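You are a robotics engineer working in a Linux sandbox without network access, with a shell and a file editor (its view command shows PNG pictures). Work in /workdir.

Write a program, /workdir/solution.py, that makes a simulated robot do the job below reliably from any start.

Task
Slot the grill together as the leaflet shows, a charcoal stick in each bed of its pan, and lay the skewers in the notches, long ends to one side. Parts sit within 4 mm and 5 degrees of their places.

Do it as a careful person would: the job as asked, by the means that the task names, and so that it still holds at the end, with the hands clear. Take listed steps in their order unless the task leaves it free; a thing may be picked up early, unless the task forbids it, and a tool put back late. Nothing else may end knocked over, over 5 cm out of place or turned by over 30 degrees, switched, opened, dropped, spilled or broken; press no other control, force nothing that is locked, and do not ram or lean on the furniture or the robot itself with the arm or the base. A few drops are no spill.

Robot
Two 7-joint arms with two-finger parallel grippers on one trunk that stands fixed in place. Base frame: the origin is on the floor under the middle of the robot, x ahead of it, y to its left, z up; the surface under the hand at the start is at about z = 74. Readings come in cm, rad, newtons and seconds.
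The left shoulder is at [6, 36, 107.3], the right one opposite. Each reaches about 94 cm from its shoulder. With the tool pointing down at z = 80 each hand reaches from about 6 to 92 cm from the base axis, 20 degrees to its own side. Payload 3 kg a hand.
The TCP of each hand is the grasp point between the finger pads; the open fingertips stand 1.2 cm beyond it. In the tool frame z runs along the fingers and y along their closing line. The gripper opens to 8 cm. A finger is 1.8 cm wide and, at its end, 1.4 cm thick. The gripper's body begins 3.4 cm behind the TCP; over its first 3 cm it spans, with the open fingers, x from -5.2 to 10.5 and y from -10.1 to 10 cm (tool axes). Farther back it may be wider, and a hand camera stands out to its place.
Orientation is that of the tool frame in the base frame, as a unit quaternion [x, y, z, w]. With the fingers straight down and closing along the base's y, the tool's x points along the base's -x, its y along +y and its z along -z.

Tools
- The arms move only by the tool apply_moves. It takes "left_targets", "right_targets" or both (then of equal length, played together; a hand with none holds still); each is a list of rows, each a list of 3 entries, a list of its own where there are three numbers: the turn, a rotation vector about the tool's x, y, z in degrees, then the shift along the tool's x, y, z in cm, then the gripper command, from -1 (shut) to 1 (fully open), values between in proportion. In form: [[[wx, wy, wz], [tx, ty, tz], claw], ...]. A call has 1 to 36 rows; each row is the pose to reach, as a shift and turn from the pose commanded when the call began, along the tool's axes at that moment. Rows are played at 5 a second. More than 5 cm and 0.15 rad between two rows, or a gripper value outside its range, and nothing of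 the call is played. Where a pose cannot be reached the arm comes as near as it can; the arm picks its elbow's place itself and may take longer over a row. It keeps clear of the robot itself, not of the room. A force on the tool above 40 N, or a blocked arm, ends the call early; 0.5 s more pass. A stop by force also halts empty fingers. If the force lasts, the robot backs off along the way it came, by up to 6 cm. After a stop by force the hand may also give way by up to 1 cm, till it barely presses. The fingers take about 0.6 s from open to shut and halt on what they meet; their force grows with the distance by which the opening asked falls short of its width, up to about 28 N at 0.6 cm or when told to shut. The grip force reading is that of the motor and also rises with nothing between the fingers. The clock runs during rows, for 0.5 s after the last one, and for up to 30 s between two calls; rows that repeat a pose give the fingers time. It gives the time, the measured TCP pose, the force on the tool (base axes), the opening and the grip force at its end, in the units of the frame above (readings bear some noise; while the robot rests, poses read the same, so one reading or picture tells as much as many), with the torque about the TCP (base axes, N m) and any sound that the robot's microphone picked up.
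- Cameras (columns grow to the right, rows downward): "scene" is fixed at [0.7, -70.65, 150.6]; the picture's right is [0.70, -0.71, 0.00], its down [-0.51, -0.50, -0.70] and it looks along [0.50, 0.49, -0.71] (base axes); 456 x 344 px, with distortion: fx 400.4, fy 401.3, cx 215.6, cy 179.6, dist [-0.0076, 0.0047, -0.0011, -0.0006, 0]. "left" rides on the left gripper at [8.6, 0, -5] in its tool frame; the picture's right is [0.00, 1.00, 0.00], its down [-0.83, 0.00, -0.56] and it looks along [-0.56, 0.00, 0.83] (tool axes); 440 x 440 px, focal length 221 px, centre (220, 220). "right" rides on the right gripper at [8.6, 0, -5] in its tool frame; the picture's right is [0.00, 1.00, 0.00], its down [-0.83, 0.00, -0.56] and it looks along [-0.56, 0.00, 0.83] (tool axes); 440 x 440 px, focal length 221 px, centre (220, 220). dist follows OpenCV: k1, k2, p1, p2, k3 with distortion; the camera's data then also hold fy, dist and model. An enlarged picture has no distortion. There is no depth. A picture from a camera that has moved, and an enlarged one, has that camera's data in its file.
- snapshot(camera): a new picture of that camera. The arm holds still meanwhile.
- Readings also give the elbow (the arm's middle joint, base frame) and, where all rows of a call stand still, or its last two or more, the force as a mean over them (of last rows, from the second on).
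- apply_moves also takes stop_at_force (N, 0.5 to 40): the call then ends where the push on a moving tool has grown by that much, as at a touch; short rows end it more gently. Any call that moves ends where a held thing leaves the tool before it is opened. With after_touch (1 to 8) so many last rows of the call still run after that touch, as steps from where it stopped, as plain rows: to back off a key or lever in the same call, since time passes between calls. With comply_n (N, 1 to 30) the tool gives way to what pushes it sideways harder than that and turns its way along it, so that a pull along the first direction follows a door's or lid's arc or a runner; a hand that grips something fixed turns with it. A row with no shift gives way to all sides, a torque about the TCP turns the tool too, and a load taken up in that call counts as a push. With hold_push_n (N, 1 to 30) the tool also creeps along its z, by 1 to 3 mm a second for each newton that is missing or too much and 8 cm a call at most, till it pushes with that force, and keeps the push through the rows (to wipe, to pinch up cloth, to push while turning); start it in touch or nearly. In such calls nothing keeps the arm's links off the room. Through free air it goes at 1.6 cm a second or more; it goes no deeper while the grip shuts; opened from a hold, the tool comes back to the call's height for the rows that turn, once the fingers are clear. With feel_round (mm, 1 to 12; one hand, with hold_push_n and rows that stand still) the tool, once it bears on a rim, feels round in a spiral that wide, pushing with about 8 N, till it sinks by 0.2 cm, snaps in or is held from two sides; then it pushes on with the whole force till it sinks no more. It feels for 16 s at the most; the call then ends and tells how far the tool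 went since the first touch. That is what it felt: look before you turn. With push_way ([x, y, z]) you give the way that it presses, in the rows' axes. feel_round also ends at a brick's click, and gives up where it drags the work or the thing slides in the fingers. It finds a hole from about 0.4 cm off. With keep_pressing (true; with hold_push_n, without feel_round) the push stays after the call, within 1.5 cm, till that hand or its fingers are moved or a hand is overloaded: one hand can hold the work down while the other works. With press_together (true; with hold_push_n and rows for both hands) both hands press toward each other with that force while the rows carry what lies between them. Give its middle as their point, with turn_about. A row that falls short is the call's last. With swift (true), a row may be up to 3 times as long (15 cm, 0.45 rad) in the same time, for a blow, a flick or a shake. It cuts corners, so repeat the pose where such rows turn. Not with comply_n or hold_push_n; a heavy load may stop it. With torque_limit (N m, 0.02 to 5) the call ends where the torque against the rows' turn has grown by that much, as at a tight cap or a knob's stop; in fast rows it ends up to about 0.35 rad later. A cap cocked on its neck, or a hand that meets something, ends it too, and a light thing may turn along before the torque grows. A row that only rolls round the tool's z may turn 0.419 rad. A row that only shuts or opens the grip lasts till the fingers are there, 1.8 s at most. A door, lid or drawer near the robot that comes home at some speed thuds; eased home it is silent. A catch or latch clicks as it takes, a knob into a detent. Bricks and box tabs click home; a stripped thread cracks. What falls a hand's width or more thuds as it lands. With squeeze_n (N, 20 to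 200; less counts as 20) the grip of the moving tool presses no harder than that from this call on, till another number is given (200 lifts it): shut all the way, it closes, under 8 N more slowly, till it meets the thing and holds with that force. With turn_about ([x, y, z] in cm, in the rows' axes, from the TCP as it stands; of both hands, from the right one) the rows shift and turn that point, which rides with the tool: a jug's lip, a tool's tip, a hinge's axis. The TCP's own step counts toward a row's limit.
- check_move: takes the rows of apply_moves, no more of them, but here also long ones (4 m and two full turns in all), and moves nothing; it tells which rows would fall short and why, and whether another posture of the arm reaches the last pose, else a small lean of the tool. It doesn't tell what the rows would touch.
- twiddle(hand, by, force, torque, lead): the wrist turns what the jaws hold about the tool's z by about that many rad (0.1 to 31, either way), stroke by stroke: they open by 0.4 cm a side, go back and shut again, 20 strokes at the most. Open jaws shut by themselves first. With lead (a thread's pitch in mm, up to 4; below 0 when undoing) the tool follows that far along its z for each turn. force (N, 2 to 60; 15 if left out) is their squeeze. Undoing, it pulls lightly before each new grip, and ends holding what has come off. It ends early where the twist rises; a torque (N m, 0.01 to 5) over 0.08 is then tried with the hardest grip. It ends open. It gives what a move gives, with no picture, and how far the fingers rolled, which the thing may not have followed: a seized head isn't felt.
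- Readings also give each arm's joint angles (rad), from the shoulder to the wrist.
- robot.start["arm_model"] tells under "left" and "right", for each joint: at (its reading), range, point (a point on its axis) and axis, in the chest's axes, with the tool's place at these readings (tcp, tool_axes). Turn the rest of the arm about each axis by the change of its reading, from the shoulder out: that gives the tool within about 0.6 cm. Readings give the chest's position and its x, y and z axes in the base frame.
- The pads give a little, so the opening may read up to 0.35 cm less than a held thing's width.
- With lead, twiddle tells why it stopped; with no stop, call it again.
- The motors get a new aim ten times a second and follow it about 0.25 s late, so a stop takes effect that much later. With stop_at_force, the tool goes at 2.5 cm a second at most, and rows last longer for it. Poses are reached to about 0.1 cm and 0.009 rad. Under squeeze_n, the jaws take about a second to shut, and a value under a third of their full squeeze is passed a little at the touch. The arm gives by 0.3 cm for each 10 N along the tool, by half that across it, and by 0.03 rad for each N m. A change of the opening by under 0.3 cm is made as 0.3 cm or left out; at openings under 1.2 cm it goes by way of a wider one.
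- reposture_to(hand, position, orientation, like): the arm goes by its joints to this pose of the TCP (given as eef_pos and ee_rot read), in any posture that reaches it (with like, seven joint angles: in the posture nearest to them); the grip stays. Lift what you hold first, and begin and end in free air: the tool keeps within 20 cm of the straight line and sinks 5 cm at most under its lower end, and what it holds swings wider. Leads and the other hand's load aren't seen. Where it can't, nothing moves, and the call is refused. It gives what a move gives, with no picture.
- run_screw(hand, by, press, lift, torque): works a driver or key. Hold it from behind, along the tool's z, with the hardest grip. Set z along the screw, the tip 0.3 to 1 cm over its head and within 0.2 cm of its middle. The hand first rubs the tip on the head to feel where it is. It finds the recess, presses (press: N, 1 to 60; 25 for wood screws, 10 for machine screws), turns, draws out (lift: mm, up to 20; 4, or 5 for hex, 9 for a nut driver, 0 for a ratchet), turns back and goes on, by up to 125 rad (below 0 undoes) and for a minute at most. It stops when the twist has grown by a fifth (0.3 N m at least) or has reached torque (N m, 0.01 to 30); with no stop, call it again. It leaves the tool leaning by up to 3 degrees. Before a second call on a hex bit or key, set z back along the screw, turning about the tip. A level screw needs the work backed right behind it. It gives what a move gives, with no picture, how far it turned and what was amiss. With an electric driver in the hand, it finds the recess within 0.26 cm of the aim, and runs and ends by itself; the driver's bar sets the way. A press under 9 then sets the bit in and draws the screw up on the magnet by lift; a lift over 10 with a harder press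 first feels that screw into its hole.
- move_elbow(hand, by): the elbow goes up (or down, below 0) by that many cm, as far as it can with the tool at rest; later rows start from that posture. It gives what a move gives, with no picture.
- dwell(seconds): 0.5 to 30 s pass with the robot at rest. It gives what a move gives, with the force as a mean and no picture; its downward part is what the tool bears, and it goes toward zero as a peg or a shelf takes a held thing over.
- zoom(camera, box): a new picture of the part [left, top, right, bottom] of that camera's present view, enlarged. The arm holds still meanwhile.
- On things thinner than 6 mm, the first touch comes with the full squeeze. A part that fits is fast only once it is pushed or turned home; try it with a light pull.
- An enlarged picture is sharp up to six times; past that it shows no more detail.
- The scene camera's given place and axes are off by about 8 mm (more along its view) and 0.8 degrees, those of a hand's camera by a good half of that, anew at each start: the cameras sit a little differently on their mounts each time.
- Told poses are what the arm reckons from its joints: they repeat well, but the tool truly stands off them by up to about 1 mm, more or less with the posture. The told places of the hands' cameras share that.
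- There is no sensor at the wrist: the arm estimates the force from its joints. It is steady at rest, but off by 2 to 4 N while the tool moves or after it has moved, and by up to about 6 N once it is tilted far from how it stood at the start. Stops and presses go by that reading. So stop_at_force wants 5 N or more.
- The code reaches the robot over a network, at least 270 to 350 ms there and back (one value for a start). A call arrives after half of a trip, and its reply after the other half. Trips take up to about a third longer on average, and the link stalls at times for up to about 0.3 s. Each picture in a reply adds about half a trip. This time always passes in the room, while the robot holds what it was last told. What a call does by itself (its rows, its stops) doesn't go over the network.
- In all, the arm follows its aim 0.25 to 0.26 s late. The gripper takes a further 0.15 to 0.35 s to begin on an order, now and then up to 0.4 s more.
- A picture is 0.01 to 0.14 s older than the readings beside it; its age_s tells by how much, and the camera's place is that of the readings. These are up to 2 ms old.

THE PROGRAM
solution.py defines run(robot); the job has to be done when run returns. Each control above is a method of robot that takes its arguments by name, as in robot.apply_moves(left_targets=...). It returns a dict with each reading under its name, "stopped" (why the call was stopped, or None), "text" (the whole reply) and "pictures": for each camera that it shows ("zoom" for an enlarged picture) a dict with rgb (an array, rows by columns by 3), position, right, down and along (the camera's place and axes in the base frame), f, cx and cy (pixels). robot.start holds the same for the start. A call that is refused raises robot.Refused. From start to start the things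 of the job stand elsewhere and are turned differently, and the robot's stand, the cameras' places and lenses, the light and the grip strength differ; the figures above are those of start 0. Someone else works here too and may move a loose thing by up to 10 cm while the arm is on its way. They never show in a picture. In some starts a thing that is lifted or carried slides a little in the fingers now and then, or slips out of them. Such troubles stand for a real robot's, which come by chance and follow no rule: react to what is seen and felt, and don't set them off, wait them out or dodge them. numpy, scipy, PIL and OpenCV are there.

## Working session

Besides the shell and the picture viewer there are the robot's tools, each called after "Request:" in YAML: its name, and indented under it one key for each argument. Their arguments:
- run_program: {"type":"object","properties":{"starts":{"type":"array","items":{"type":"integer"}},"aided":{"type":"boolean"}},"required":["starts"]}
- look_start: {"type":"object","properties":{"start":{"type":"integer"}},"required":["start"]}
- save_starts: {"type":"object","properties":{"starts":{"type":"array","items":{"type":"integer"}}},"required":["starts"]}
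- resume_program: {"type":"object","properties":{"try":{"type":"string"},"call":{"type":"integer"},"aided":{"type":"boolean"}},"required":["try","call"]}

Start 0 reads:
time: 0.0
left_eef_pos: [69.14, 4.65, 100.96]
left_ee_rot: [0.0, 1.0, -0.001, 0.0]
left_contact_force: [0.0, 0.0, 0.0]
left_torque: [0.0, 0.0, 0.0]
left_opening: 8.01
left_gripper_force: 0.0
left_joint angles: [0.428, 0.541, 0.044, 1.461, -0.023, 1.14, 0.473]
left_elbow: [27.1, 26.01, 130.1]
right_eef_pos: [51.79, -35.51, 101.9]
right_ee_rot: [-0.001, 1.0, 0.0, 0.0]
right_contact_force: [0.0, 0.0, 0.0]
right_torque: [0.0, 0.0, 0.0]
right_opening: 8.01
right_gripper_force: 0.0
right_joint angles: [0.014, -0.202, -0.003, 2.442, -0.002, 0.902, 0.01]
right_elbow: [7.8, -36.01, 139.9]
chest position: [0.01, 0.01, 107.29]
chest axes: [[1.0, 0.0004, 0.0], [-0.0004, 1.0, 0.0], [0.0, 0.0, 1.0]]
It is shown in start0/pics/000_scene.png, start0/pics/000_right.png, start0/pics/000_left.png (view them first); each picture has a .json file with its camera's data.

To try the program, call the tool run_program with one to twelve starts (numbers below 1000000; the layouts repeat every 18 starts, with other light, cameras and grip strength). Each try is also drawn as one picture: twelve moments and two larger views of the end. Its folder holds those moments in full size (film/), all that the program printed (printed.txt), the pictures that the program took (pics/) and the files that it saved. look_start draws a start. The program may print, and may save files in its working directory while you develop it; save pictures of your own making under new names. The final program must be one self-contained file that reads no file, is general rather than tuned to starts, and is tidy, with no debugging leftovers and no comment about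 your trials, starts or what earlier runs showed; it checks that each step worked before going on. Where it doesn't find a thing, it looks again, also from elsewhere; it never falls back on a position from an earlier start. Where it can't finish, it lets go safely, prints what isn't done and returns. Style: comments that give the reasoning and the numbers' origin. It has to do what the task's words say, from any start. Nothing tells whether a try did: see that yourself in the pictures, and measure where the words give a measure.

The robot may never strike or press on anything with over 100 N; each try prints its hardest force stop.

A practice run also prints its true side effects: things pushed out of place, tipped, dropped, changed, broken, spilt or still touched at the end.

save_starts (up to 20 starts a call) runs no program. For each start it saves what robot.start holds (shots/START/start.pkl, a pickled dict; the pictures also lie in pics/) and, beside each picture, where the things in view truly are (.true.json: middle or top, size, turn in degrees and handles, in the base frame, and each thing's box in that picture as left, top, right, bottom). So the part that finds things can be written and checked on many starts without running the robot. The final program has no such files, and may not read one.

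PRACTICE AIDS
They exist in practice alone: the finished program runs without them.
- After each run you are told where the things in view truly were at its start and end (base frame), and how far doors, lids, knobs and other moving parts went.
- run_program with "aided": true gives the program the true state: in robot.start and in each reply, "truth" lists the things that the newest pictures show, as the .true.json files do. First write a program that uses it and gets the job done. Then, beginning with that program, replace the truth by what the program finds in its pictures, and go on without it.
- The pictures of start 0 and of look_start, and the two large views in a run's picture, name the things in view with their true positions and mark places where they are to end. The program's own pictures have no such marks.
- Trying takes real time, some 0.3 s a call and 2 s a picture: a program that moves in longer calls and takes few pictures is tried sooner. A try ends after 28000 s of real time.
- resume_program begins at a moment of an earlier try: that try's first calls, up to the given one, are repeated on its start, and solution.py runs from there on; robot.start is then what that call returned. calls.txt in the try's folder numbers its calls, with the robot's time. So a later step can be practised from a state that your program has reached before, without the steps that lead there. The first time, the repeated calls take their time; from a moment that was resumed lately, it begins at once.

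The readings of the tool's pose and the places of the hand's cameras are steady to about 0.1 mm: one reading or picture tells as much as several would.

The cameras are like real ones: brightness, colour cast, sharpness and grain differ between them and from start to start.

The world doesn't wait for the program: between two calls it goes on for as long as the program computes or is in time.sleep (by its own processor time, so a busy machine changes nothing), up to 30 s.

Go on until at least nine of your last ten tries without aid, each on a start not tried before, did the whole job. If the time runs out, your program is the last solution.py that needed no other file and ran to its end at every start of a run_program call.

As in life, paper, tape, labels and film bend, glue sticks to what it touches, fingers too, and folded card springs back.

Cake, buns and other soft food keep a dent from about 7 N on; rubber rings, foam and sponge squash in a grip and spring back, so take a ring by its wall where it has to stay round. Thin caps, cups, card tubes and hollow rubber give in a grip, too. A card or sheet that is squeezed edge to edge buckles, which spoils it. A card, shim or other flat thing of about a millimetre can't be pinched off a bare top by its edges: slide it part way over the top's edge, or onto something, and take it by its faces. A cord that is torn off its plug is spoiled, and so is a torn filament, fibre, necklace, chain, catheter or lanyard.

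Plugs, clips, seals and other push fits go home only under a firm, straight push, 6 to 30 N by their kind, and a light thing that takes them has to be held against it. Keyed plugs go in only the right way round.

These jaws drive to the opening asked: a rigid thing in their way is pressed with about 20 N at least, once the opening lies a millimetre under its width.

```bash
cd /workdir; ls -laR . | head -50; for f in start0/pics/*.json; do echo $f; cat $f; echo; done; nproc; free -g; python3 -V
```

```text
.:
total 16
drwxr-xr-x  4 agent agent 4096 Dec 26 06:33 .
drwxr-xr-x 22 root  root  4096 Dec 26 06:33 ..
drwxr-xr-x  2 agent agent 4096 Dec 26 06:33 pics
drwxr-xr-x  3 agent agent 4096 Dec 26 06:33 start0

./pics:
total 8
drwxr-xr-x 2 agent agent 4096 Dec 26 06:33 .
drwxr-xr-x 4 agent agent 4096 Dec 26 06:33 ..

./start0:
total 12
drwxr-xr-x 3 agent agent 4096 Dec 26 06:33 .
drwxr-xr-x 4 agent agent 4096 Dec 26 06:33 ..
drwxr-xr-x 2 agent agent 4096 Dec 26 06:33 pics

./start0/pics:
total 748
drwxr-xr-x 2 agent agent   4096 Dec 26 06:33 .
drwxr-xr-x 3 agent agent   4096 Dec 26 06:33 ..
-rw-r--r-- 1 agent agent    192 Jan  1  1970 000_left.json
-rw-r--r-- 1 agent agent 226109 Jan  1  1970 000_left.png
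-rw-r--r-- 1 agent agent    196 Jan  1  1970 000_right.json
-rw-r--r-- 1 agent agent 228690 Jan  1  1970 000_right.png
-rw-r--r-- 1 agent agent    273 Jan  1  1970 000_scene.json
-rw-r--r-- 1 agent agent 284617 Jan  1  1970 000_scene.png
start0/pics/000_left.json
{"position": [60.48, 4.65, 105.95], "right": [0.0004, 1.0, -0.0022], "down": [0.8268, 0.0009, 0.5626], "along": [0.5626, -0.002, -0.8268], "f": 221.4, "cx": 220.0, "cy": 220.0, "age_s": 0.054}
start0/pics/000_right.json
{"position": [43.17, -35.59, 106.99], "right": [-0.0011, 1.0, -0.0014], "down": [0.8271, 0.0018, 0.5621], "along": [0.5621, -0.0004, -0.8271], "f": 221.4, "cx": 220.0, "cy": 220.0, "age_s": 0.048}
start0/pics/000_scene.json
{"position": [0.7, -70.65, 150.6], "right": [0.7014, -0.7128, 0.0], "down": [-0.5077, -0.4995, -0.702], "along": [0.5004, 0.4923, -0.7122], "f": 400.4, "cx": 215.6, "cy": 179.6, "fy": 401.3, "dist": [-0.0076, 0.0047, -0.0011, -0.0006, 0], "model": "radial", "age_s": 0.109}
2
               total        used        free      shared  buff/cache   available
Mem:               3           0           3           0           0           3
Swap:              0           0           0
Python 3.13.15
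```

View /workdir/start0/pics/000_scene.png

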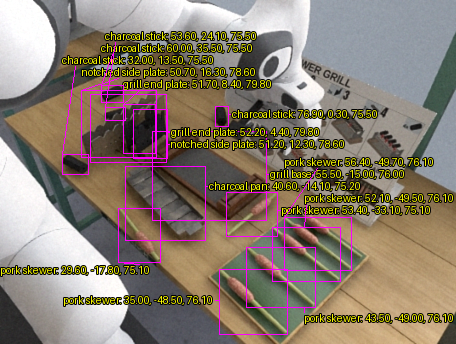

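View /workdir/start0/pics/000_right.png

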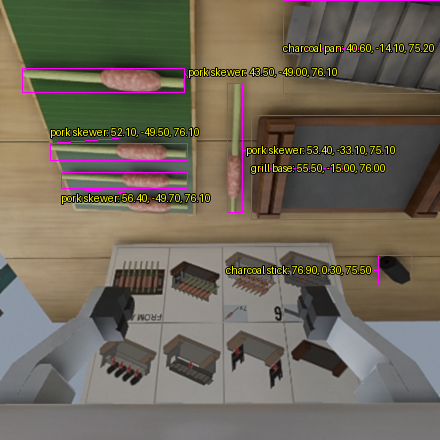

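View /workdir/start0/pics/000_left.png

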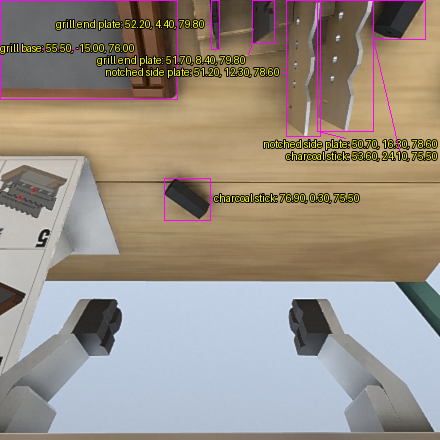

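Request:
save_starts:
  starts: [0,1,2,3,4,5,6,7,8,9,10,11,12,13,14,15,16,17]

```text
shots/0: start.pkl, pics/000_scene.true.json, pics/000_right.true.json, pics/000_left.true.json
shots/1: start.pkl, pics/000_scene.true.json, pics/000_right.true.json, pics/000_left.true.json
shots/2: start.pkl, pics/000_scene.true.json, pics/000_right.true.json, pics/000_left.true.json
shots/3: start.pkl, pics/000_scene.true.json, pics/000_right.true.json, pics/000_left.true.json
shots/4: start.pkl, pics/000_scene.true.json, pics/000_right.true.json, pics/000_left.true.json
shots/5: start.pkl, pics/000_scene.true.json, pics/000_right.true.json, pics/000_left.true.json
shots/6: start.pkl, pics/000_scene.true.json, pics/000_right.true.json, pics/000_left.true.json
shots/7: start.pkl, pics/000_scene.true.json, pics/000_right.true.json, pics/000_left.true.json
shots/8: start.pkl, pics/000_scene.true.json, pics/000_right.true.json, pics/000_left.true.json
shots/9: start.pkl, pics/000_scene.true.json, pics/000_right.true.json, pics/000_left.true.json
shots/10: start.pkl, pics/000_scene.true.json, pics/000_right.true.json, pics/000_left.true.json
shots/11: start.pkl, pics/000_scene.true.json, pics/000_right.true.json, pics/000_left.true.json
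shots/12: start.pkl, pics/000_scene.true.json, pics/000_right.true.json, pics/000_left.true.json
shots/13: start.pkl, pics/000_scene.true.json, pics/000_right.true.json, pics/000_left.true.json
shots/14: start.pkl, pics/000_scene.true.json, pics/000_right.true.json, pics/000_left.true.json
shots/15: start.pkl, pics/000_scene.true.json, pics/000_right.true.json, pics/000_left.true.json
shots/16: start.pkl, pics/000_scene.true.json, pics/000_right.true.json, pics/000_left.true.json
shots/17: start.pkl, pics/000_scene.true.json, pics/000_right.true.json, pics/000_left.true.json
```

Request:
look_start:
  start: 1

```text
time: 0.0
left_eef_pos: [52.54, 17.28, 108.86]
left_ee_rot: [0.0, 1.0, 0.0, 0.0]
left_contact_force: [0.0, 0.0, 0.0]
left_torque: [0.0, 0.0, 0.0]
left_opening: 8.01
left_gripper_force: 0.1
left_joint angles: [0.295, -0.148, 0.086, 2.194, 0.014, 1.098, 0.372]
left_elbow: [9.09, 34.3, 139.8]
right_eef_pos: [58.18, -23.17, 102.18]
right_ee_rot: [0.0, 1.0, 0.0, 0.0]
right_contact_force: [0.0, 0.0, 0.0]
right_torque: [0.0, 0.0, 0.0]
right_opening: 8.01
right_gripper_force: 0.0
right_joint angles: [0.161, 0.024, 0.08, 2.173, -0.002, 0.944, 0.243]
right_elbow: [14.8, -33.88, 138.69]
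chest position: [-0.01, 0.01, 107.28]
chest axes: [[1.0, 0.0004, 0.0], [-0.0004, 1.0, 0.0], [0.0, 0.0, 1.0]]
pictures: runs/002_start1/pics/000_scene.png, runs/002_start1/pics/000_right.png, runs/002_start1/pics/000_left.png
```

```bash
cd /workdir; ls -R shots/0 runs; cat shots/0/pics/000_scene.true.json; echo; python3 -c "
import pickle,pprint
d=pickle.load(open('shots/0/start.pkl','rb'))
for k,v in d.items():
    if k=='pictures':
        for c,p in v.items():
            print(c,{kk:(vv if kk!='rgb' else vv.shape) for kk,vv in p.items()})
    else: print(k,':',v)
"
```

```text
runs:
002_start1

runs/002_start1:
pics

runs/002_start1/pics:
000_left.json
000_left.png
000_right.json
000_right.png
000_scene.json
000_scene.png

shots/0:
pics
start.pkl

shots/0/pics:
000_left.json
000_left.png
000_left.true.json
000_right.json
000_right.png
000_right.true.json
000_scene.json
000_scene.png
000_scene.true.json
{"time_s": 0.0, "things": [{"name": "grill base", "centre": [55.5, -15.0, 76.0], "size": [30.0, 15.0, 4.0], "yaw": -90.0, "tilt": 0, "foot_top_z": [74.0, 78.0], "box": [152, 131, 266, 220]}, {"name": "grill end plate", "centre": [51.7, 8.4, 79.8], "size": [0.3, 12.0, 10.0], "yaw": -83.0, "tilt": 0, "foot_top_z": [74.8, 84.8], "box": [123, 104, 155, 153]}, {"name": "notched side plate", "centre": [50.7, 16.3, 78.6], "size": [29.0, 0.3, 7.6], "yaw": 7.0, "tilt": 0, "foot_top_z": [74.8, 82.4], "box": [81, 90, 156, 157]}, {"name": "grill end plate", "centre": [52.2, 4.4, 79.8], "size": [0.3, 12.0, 10.0], "yaw": -83.0, "tilt": 0, "foot_top_z": [74.8, 84.8], "box": [133, 109, 167, 158]}, {"name": "notched side plate", "centre": [51.2, 12.3, 78.6], "size": [29.0, 0.3, 7.6], "yaw": 7.0, "tilt": 0, "foot_top_z": [74.8, 82.4], "box": [90, 94, 166, 162]}, {"name": "charcoal pan",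 "centre": [40.6, -14.1, 75.2], "size": [27.6, 8.0, 2.4], "yaw": -96.0, "tilt": 0, "foot_top_z": [74.0, 76.4], "box": [125, 166, 205, 240]}, {"name": "charcoal stick", "centre": [32.0, 13.5, 75.5], "size": [3.5, 6.6, 3.0], "yaw": 11.0, "tilt": 0, "foot_top_z": [74.0, 77.0], "box": [62, 154, 88, 174]}, {"name": "charcoal stick", "centre": [60.0, 35.5, 75.5], "size": [3.5, 6.6, 3.0], "yaw": -92.0, "tilt": 0, "foot_top_z": [74.0, 77.0], "box": [101, 85, 123, 102]}, {"name": "charcoal stick", "centre": [53.6, 24.1, 75.5], "size": [3.5, 6.6, 3.0], "yaw": -108.0, "tilt": 0, "foot_top_z": [74.0, 77.0], "box": [105, 107, 125, 120]}, {"name": "charcoal stick", "centre": [76.9, 0.3, 75.5], "size": [3.5, 6.6, 3.0], "yaw": 138.0, "tilt": 0, "foot_top_z": [74.0, 77.0], "box": [215, 106, 228, 126]}, {"name": "pork skewer", "centre": [35.0, -48.5, 76.1], "size": [2.2, 18.7, 2.2], "yaw": -3.0, "tilt": 0, "foot_top_z": [75.0, 77.2], "box": [219, 269, 287, 334]}, {"name": "pork skewer", "centre": [53.4, -33.1, 75.1], "size": [2.2, 18.7, 2.2], "yaw": -90.0, "tilt": 0, "foot_top_z": [74.0, 76.2], "box": [226, 192, 277, 236]}, {"name": "pork skewer", "centre": [43.5, -49.0, 76.1], "size": [2.2, 18.7, 2.2], "yaw": -3.0, "tilt": 0, "foot_top_z": [75.0, 77.2], "box": [246, 247, 315, 307]}, {"name": "pork skewer", "centre": [29.6, -17.8, 75.1], "size": [2.2, 18.7, 2.2], "yaw": 171.0, "tilt": 0, "foot_top_z": [74.0, 76.2], "box": [118, 208, 160, 262]}, {"name": "pork skewer", "centre": [52.1, -49.5, 76.1], "size": [2.2, 18.7, 2.2], "yaw": -3.0, "tilt": 0, "foot_top_z": [75.0, 77.2], "box": [272, 227, 340, 281]}, {"name": "pork skewer", "centre": [56.4, -49.7, 76.1], "size": [2.2, 18.7, 2.2], "yaw": -3.0, "tilt": 0, "foot_top_z": [75.0, 77.2], "box": [284, 217, 351, 270]}]}
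stopped : None
text : time: 0.0
left_eef_pos: [69.14, 4.65, 100.96]
left_ee_rot: [0.0, 1.0, -0.001, 0.0]
left_contact_force: [0.0, 0.0, 0.0]
left_torque: [0.0, 0.0, 0.0]
left_opening: 8.01
left_gripper_force: 0.0
left_joint angles: [0.428, 0.541, 0.044, 1.461, -0.023, 1.14, 0.473]
left_elbow: [27.1, 26.01, 130.1]
right_eef_pos: [51.79, -35.51, 101.9]
right_ee_rot: [-0.001, 1.0, 0.0, 0.0]
right_contact_force: [0.0, 0.0, 0.0]
right_torque: [0.0, 0.0, 0.0]
right_opening: 8.01
right_gripper_force: 0.0
right_joint angles: [0.014, -0.202, -0.003, 2.442, -0.002, 0.902, 0.01]
right_elbow: [7.8, -36.01, 139.9]
chest position: [0.01, 0.01, 107.29]
chest axes: [[1.0, 0.0004, 0.0], [-0.0004, 1.0, 0.0], [0.0, 0.0, 1.0]]
time : 0.0
left_eef_pos : [69.14, 4.65, 100.96]
left_ee_rot : [0.0, 1.0, -0.001, 0.0]
left_contact_force : [0.0, 0.0, 0.0]
left_torque : [0.0, 0.0, 0.0]
left_opening : 8.01
left_gripper_force : 0.0
left_joint angles : [0.428, 0.541, 0.044, 1.461, -0.023, 1.14, 0.473]
left_elbow : [27.1, 26.01, 130.1]
right_eef_pos : [51.79, -35.51, 101.9]
right_ee_rot : [-0.001, 1.0, 0.0, 0.0]
right_contact_force : [0.0, 0.0, 0.0]
right_torque : [0.0, 0.0, 0.0]
right_opening : 8.01
right_gripper_force : 0.0
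right_joint angles : [0.014, -0.202, -0.003, 2.442, -0.002, 0.902, 0.01]
right_elbow : [7.8, -36.01, 139.9]
chest position : [0.01, 0.01, 107.29]
chest axes : [[1.0, 0.0004, 0.0], [-0.0004, 1.0, 0.0], [0.0, 0.0, 1.0]]
scene {'position': array([  0.7 , -70.65, 150.6 ]), 'right': array([ 0.7014, -0.7128,  0.    ]), 'down': array([-0.5077, -0.4995, -0.702 ]), 'along': array([ 0.5004,  0.4923, -0.7122]), 'f': 400.4, 'cx': 215.6, 'cy': 179.6, 'fy': 401.3, 'dist': array([-0.0076,  0.0047, -0.0011, -0.0006,  0.    ]), 'model': 'radial', 'age_s': 0.109, 'rgb': (344, 456, 3)}
right {'position': array([ 43.17, -35.59, 106.99]), 'right': array([-0.0011,  1.    , -0.0014]), 'down': array([0.8271, 0.0018, 0.5621]), 'along': array([ 5.621e-01, -4.000e-04, -8.271e-01]), 'f': 221.4, 'cx': 220.0, 'cy': 220.0, 'age_s': 0.048, 'rgb': (440, 440, 3)}
left {'position': array([ 60.48,   4.65, 105.95]), 'right': array([ 4.0e-04,  1.0e+00, -2.2e-03]), 'down': array([0.8268, 0.0009, 0.5626]), 'along': array([ 0.5626, -0.002 , -0.8268]), 'f': 221.4, 'cx': 220.0, 'cy': 220.0, 'age_s': 0.054, 'rgb': (440, 440, 3)}
arm_model : {'left': {'at': [0.42743, 0.54088, 0.04276, 1.46032, -0.02304, 1.13987, 0.47264], 'range': [[-2.86234, 2.86234], [-1.72788, 1.72788], [-2.86234, 2.86234], [0.10472, 3.03687], [-2.86234, 2.86234], [-0.57596, 3.12414], [-3.64774, 2.07694]], 'point': [[6.0, 36.0, 0.0], [6.0, 36.0, 0.0], [20.81, 29.25, 27.09], [27.09, 26.0, 22.85], [61.29, 8.67, 14.34], [61.29, 8.67, 14.34], [69.13, 4.64, 3.65]], 'axis': [[0.0, 0.0, -1.0], [0.4145, 0.91, 0.0], [-0.4686, 0.2135, -0.8573], [0.4475, 0.894, -0.022], [-0.8087, 0.4151, 0.4167], [0.4562, 0.8899, -0.001], [-0.0005, 0.0014, 1.0]], 'slides': [False, False, False, False, False, False, False], 'tcp': [69.14, 4.63, -6.35], 'tool_axes': [[-1.0,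 0.0011, -0.0005], [0.0011, 1.0, -0.0014], [0.0005, -0.0014, -1.0]]}, 'right': {'at': [0.01344, -0.20193, -0.00314, 2.44119, -0.00122, 0.90251, 0.0103], 'range': [[-2.86234, 2.86234], [-1.72788, 1.72788], [-2.86234, 2.86234], [0.10472, 3.03687], [-2.86234, 2.86234], [-0.57596, 3.12414], [-3.64774, 2.07694]], 'point': [[6.0, -36.0, 0.0], [6.0, -36.0, 0.0], [-0.34, -36.08, 30.96], [7.75, -36.0, 32.61], [42.99, -35.62, 15.29], [42.99, -35.62, 15.29], [51.79, -35.53, 4.59]], 'axis': [[0.0, 0.0, 1.0], [-0.0134, 0.9999, 0.0], [-0.2005, -0.0027, 0.9797], [-0.0104, 0.9999, 0.0006], [0.7848, 0.0086, -0.6198], [-0.0111, 0.9999, -0.0003], [-0.0001, -0.0003, -1.0]], 'slides': [False, False, False, False, False, False, False], 'tcp': [51.79, -35.53, -5.41], 'tool_axes': [[-1.0, -0.0008, 0.0001], [-0.0008, 1.0, -0.0003], [-0.0001, -0.0003, -1.0]]}}
```

View /workdir/runs/002_start1/pics/000_scene.png

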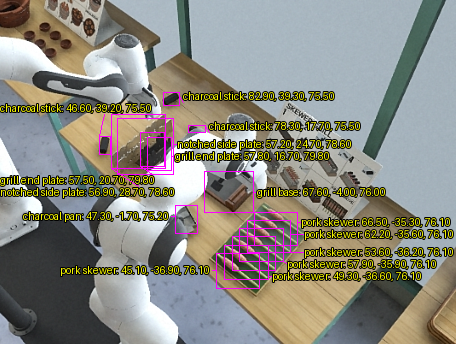

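```bash
cd /workdir; mkdir -p dev; cat > dev/tab.py <<'E'
import json,pickle,numpy as np
from PIL import Image
for s in range(18):
    d=pickle.load(open(f'shots/{s}/start.pkl','rb'))
    th={}
    for c in ('scene','left','right'):
        for t in json.load(open(f'shots/{s}/pics/000_{c}.true.json'))['things']:
            th[(t['name'],tuple(t['centre']))]=t
    print('== start',s,'L',d['left_eef_pos'],'R',d['right_eef_pos'],'cam',d['pictures']['scene']['position'],'chest',d['chest position'])
    for k in sorted(th):
        t=th[k]; print('   ',t['name'],t['centre'],t['size'],t['yaw'],t['tilt'],{a:b for a,b in t.items() if a not in('name','centre','size','yaw','tilt','foot_top_z','box')} or '')
E
python3 dev/tab.py > dev/tab.txt; head -120 dev/tab.txt; python3 - <<'E'
import pickle,numpy as np
from PIL import Image
for part in range(2):
    W=Image.new('RGB',(456*3,344*3))
    for i in range(9):
        d=pickle.load(open(f'shots/{part*9+i}/start.pkl','rb'))
        W.paste(Image.fromarray(d['pictures']['scene']['rgb']),(456*(i%3),344*(i//3)))
    W.save(f'pics/m{part}.png')
E
```

```text
== start 0 L [69.14, 4.65, 100.96] R [51.79, -35.51, 101.9] cam [  0.7  -70.65 150.6 ] chest [0.01, 0.01, 107.29]
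    charcoal pan [40.6, -14.1, 75.2] [27.6, 8.0, 2.4] -96.0 0 
    charcoal stick [32.0, 13.5, 75.5] [3.5, 6.6, 3.0] 11.0 0 
    charcoal stick [53.6, 24.1, 75.5] [3.5, 6.6, 3.0] -108.0 0 
    charcoal stick [60.0, 35.5, 75.5] [3.5, 6.6, 3.0] -92.0 0 
    charcoal stick [76.9, 0.3, 75.5] [3.5, 6.6, 3.0] 138.0 0 
    grill base [55.5, -15.0, 76.0] [30.0, 15.0, 4.0] -90.0 0 
    grill end plate [51.7, 8.4, 79.8] [0.3, 12.0, 10.0] -83.0 0 
    grill end plate [52.2, 4.4, 79.8] [0.3, 12.0, 10.0] -83.0 0 
    notched side plate [50.7, 16.3, 78.6] [29.0, 0.3, 7.6] 7.0 0 
    notched side plate [51.2, 12.3, 78.6] [29.0, 0.3, 7.6] 7.0 0 
    pork skewer [29.6, -17.8, 75.1] [2.2, 18.7, 2.2] 171.0 0 
    pork skewer [35.0, -48.5, 76.1] [2.2, 18.7, 2.2] -3.0 0 
    pork skewer [43.5, -49.0, 76.1] [2.2, 18.7, 2.2] -3.0 0 
    pork skewer [52.1, -49.5, 76.1] [2.2, 18.7, 2.2] -3.0 0 
    pork skewer [53.4, -33.1, 75.1] [2.2, 18.7, 2.2] -90.0 0 
    pork skewer [56.4, -49.7, 76.1] [2.2, 18.7, 2.2] -3.0 0 
== start 1 L [52.54, 17.28, 108.86] R [58.18, -23.17, 102.18] cam [ -8.42 -80.   228.27] chest [-0.01, 0.01, 107.28]
    charcoal pan [47.3, -1.7, 75.2] [27.6, 8.0, 2.4] -107.0 0 
    charcoal stick [46.6, 39.2, 75.5] [3.5, 6.6, 3.0] -47.0 0 
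    charcoal stick [78.3, 17.7, 75.5] [3.5, 6.6, 3.0] 18.0 0 
    charcoal stick [82.9, 39.3, 75.5] [3.5, 6.6, 3.0] 84.0 0 
    charcoal stick [86.3, 5.7, 75.5] [3.5, 6.6, 3.0] -47.0 0 
    grill base [67.6, -4.0, 76.0] [30.0, 15.0, 4.0] -85.0 0 
    grill end plate [57.5, 20.7, 79.8] [0.3, 12.0, 10.0] -86.0 0 
    grill end plate [57.8, 16.7, 79.8] [0.3, 12.0, 10.0] -86.0 0 
    notched side plate [56.9, 28.7, 78.6] [29.0, 0.3, 7.6] 4.0 0 
    notched side plate [57.2, 24.7, 78.6] [29.0, 0.3, 7.6] 4.0 0 
    pork skewer [45.1, -36.9, 76.1] [2.2, 18.7, 2.2] 4.0 0 
    pork skewer [49.3, -36.6, 76.1] [2.2, 18.7, 2.2] 4.0 0 
    pork skewer [53.6, -36.2, 76.1] [2.2, 18.7, 2.2] 4.0 0 
    pork skewer [57.9, -35.9, 76.1] [2.2, 18.7, 2.2] 4.0 0 
    pork skewer [62.2, -35.6, 76.1] [2.2, 18.7, 2.2] 4.0 0 
    pork skewer [66.5, -35.3, 76.1] [2.2, 18.7, 2.2] 4.0 0 
== start 2 L [57.33, 18.38, 103.91] R [55.8, -27.77, 100.71] cam [-12.42 -93.8  160.14] chest [-0.0, 0.0, 107.31]
    charcoal pan [48.7, -9.2, 75.2] [27.6, 8.0, 2.4] 83.0 0 
    charcoal stick [43.6, 11.1, 75.5] [3.5, 6.6, 3.0] -139.0 0 
    charcoal stick [57.0, 32.1, 75.5] [3.5, 6.6, 3.0] -3.0 0 
    charcoal stick [79.3, 30.7, 75.5] [3.5, 6.6, 3.0] 45.0 0 
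    charcoal stick [82.3, 18.4, 75.5] [3.5, 6.6, 3.0] 13.0 0 
    grill base [65.2, -9.0, 76.0] [30.0, 15.0, 4.0] -84.0 0 
    grill end plate [58.8, 10.8, 79.8] [0.3, 12.0, 10.0] -94.0 0 
    grill end plate [59.1, 14.8, 79.8] [0.3, 12.0, 10.0] -94.0 0 
    notched side plate [59.3, 18.8, 78.6] [29.0, 0.3, 7.6] -4.0 0 
    notched side plate [59.6, 22.7, 78.6] [29.0, 0.3, 7.6] -4.0 0 
    pork skewer [42.2, -38.2, 75.1] [2.2, 18.7, 2.2] 178.0 0 
    pork skewer [48.0, -39.9, 76.1] [2.2, 18.7, 2.2] -5.0 0 
    pork skewer [56.6, -40.7, 76.1] [2.2, 18.7, 2.2] -5.0 0 
    pork skewer [60.8, -41.1, 76.1] [2.2, 18.7, 2.2] -5.0 0 
    pork skewer [65.1, -41.5, 76.1] [2.2, 18.7, 2.2] -5.0 0 
    pork skewer [69.4, -41.9, 76.1] [2.2, 18.7, 2.2] -5.0 0 
== start 3 L [63.47, 29.16, 103.95] R [65.9, -16.01, 103.68] cam [ -5.82 104.8  164.54] chest [-0.01, 0.0, 107.29]
    charcoal pan [47.6, 6.2, 75.2] [27.6, 8.0, 2.4] -93.0 0 
    charcoal stick [43.1, 25.0, 75.5] [3.5, 6.6, 3.0] -66.0 0 
    charcoal stick [64.7, 55.9, 75.5] [3.5, 6.6, 3.0] -164.0 0 
    charcoal stick [70.9, 27.0, 75.5] [3.5, 6.6, 3.0] 169.0 0 
    charcoal stick [81.3, 19.0, 75.5] [3.5, 6.6, 3.0] 144.0 0 
    grill base [62.7, 3.8, 76.0] [30.0, 15.0, 4.0] -91.0 0 
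    grill end plate [56.0, 29.2, 79.8] [0.3, 12.0, 10.0] -105.0 0 
    grill end plate [57.0, 33.1, 79.8] [0.3, 12.0, 10.0] -105.0 0 
    notched side plate [58.1, 36.9, 78.6] [29.0, 0.3, 7.6] -15.0 0 
    notched side plate [59.2, 40.8, 78.6] [29.0, 0.3, 7.6] -15.0 0 
    pork skewer [42.7, -28.7, 75.2] [2.2, 18.7, 2.2] 81.0 90 
    pork skewer [51.6, -27.3, 76.1] [2.2, 18.7, 2.2] 3.0 0 
    pork skewer [55.9, -27.1, 76.1] [2.2, 18.7, 2.2] 3.0 0 
    pork skewer [60.2, -26.9, 76.1] [2.2, 18.7, 2.2] 3.0 0 
    pork skewer [64.5, -26.7, 76.1] [2.2, 18.7, 2.2] 3.0 0 
    pork skewer [68.8, -26.5, 76.1] [2.2, 18.7, 2.2] 3.0 0 
== start 4 L [49.94, 23.1, 108.95] R [53.67, -31.27, 109.24] cam [ 31.91 -75.7  151.6 ] chest [-0.02, -0.01, 107.31]
    charcoal pan [39.4, -5.8, 75.2] [27.6, 8.0, 2.4] -90.0 0 
    charcoal stick [38.3, 42.0, 75.5] [3.5, 6.6, 3.0] -173.0 0 
    charcoal stick [49.9, 44.1, 75.5] [3.5, 6.6, 3.0] 149.0 0 
    charcoal stick [60.4, 36.6, 75.5] [3.5, 6.6, 3.0] -90.0 0 
    charcoal stick [70.2, 2.4, 75.5] [3.5, 6.6, 3.0] -130.0 0 
    grill base [54.9, -3.5, 76.0] [30.0, 15.0, 4.0] -83.0 0 
    grill end plate [47.6, 17.1, 79.8] [0.3, 12.0, 10.0] -96.0 0 
    grill end plate [48.1, 21.1, 79.8] [0.3, 12.0, 10.0] -96.0 0 
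    notched side plate [48.5, 25.1, 78.6] [29.0, 0.3, 7.6] -6.0 0 
    notched side plate [48.9, 29.0, 78.6] [29.0, 0.3, 7.6] -6.0 0 
    pork skewer [30.7, -25.2, 75.1] [2.2, 18.7, 2.2] 178.0 0 
    pork skewer [41.0, -39.6, 76.1] [2.2, 18.7, 2.2] -174.0 0 
    pork skewer [45.7, -39.6, 76.1] [2.2, 18.7, 2.2] 2.0 0 
    pork skewer [50.0, -39.4, 76.1] [2.2, 18.7, 2.2] 2.0 0 
    pork skewer [50.0, -23.9, 75.1] [2.2, 18.7, 2.2] 83.0 0 
    pork skewer [58.6, -39.1, 76.1] [2.2, 18.7, 2.2] 2.0 0 
== start 5 L [50.83, 26.94, 108.69] R [59.86, -20.58, 106.55] cam [ 25.68 -71.13 150.66] chest [0.0, 0.01, 107.31]
    charcoal pan [47.2, -3.2, 75.2] [27.6, 8.0, 2.4] -91.0 0 
    charcoal stick [49.7, 16.0, 75.5] [3.5, 6.6, 3.0] 91.0 0 
    charcoal stick [52.5, 50.8, 75.5] [3.5, 6.6, 3.0] -153.0 0 
    charcoal stick [67.1, 47.5, 75.5] [3.5, 6.6, 3.0] 158.0 0 
    charcoal stick [78.9, 30.6, 75.5] [3.5, 6.6, 3.0] -127.0 0 
    grill base [69.7, -2.1, 76.0] [30.0, 15.0, 4.0] 95.0 0 
    grill end plate [57.8, 22.4, 79.8] [0.3, 12.0, 10.0] -94.0 0 
    grill end plate [58.1, 26.4, 79.8] [0.3, 12.0, 10.0] -94.0 0 
    notched side plate [58.4, 30.4, 78.6] [29.0, 0.3, 7.6] -4.0 0 
    notched side plate [58.7, 34.4, 78.6] [29.0, 0.3, 7.6] -4.0 0 
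    pork skewer [42.0, -30.4, 75.2] [2.2, 18.7, 2.2] 75.0 90 
    pork skewer [50.2, -32.5, 76.1] [2.2, 18.7, 2.2] -5.0 0 
    pork skewer [54.5, -27.5, 76.1] [2.2, 18.7, 2.2] -2.0 0 
    pork skewer [58.8, -33.2, 76.1] [2.2, 18.7, 2.2] -5.0 0 
    pork skewer [63.1, -33.5, 76.1] [2.2, 18.7, 2.2] -5.0 0 
    pork skewer [67.4, -33.8, 76.1] [2.2, 18.7, 2.2] -5.0 0 
== start 6 L [61.13, 14.2, 101.36] R [45.0, -25.54, 105.12] cam [ 39.   -87.01 149.81] chest [-0.0, 0.01, 107.3]
    charcoal pan [48.9, -13.6, 75.2] [27.6, 8.0, 2.4] -94.0 0 
    charcoal stick [44.4, 9.5, 75.5] [3.5, 6.6, 3.0] 90.0 0 
    charcoal stick [61.2, 31.5, 75.5] [3.5, 6.6, 3.0] -24.0 0 
    charcoal stick [83.2, 4.5, 75.5] [3.5, 6.6, 3.0] -137.0 0 
    charcoal stick [89.2, 25.4, 75.5] [3.5, 6.6, 3.0] -2.0 0 
    grill base [75.1, -11.6, 76.0] [30.0, 15.0, 4.0] -179.0 0 
    grill end plate [61.6, 6.3, 79.8] [0.3, 12.0, 10.0] -92.0 0 
    grill end plate [61.7, 10.3, 79.8] [0.3, 12.0, 10.0] -92.0 0 
    notched side plate [61.9, 14.3, 78.6] [29.0, 0.3, 7.6] -2.0 0 
    notched side plate [62.0, 18.3, 78.6] [29.0, 0.3, 7.6] -2.0 0 
    pork skewer [48.1, -52.2, 76.1] [2.2, 18.7, 2.2] 13.0 0 
    pork skewer [52.3, -51.2, 76.1] [2.2, 18.7, 2.2] 13.0 0 
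    pork skewer [56.5, -50.3, 76.1] [2.2, 18.7, 2.2] 13.0 0 
    pork skewer [60.7, -49.3, 76.1] [2.2, 18.7, 2.2] 13.0 0 
    pork skewer [69.1, -47.4, 76.1] [2.2, 18.7, 2.2] 13.0 0 
    pork skewer [69.8, -29.6, 75.1] [2.2, 18.7, 2.2] 67.0 0 
== start 7 L [54.39, 29.71, 108.63] R [66.03, -18.86, 102.51] cam [  5.91 -92.34 229.02] chest [0.01, 0.0, 107.28]
```

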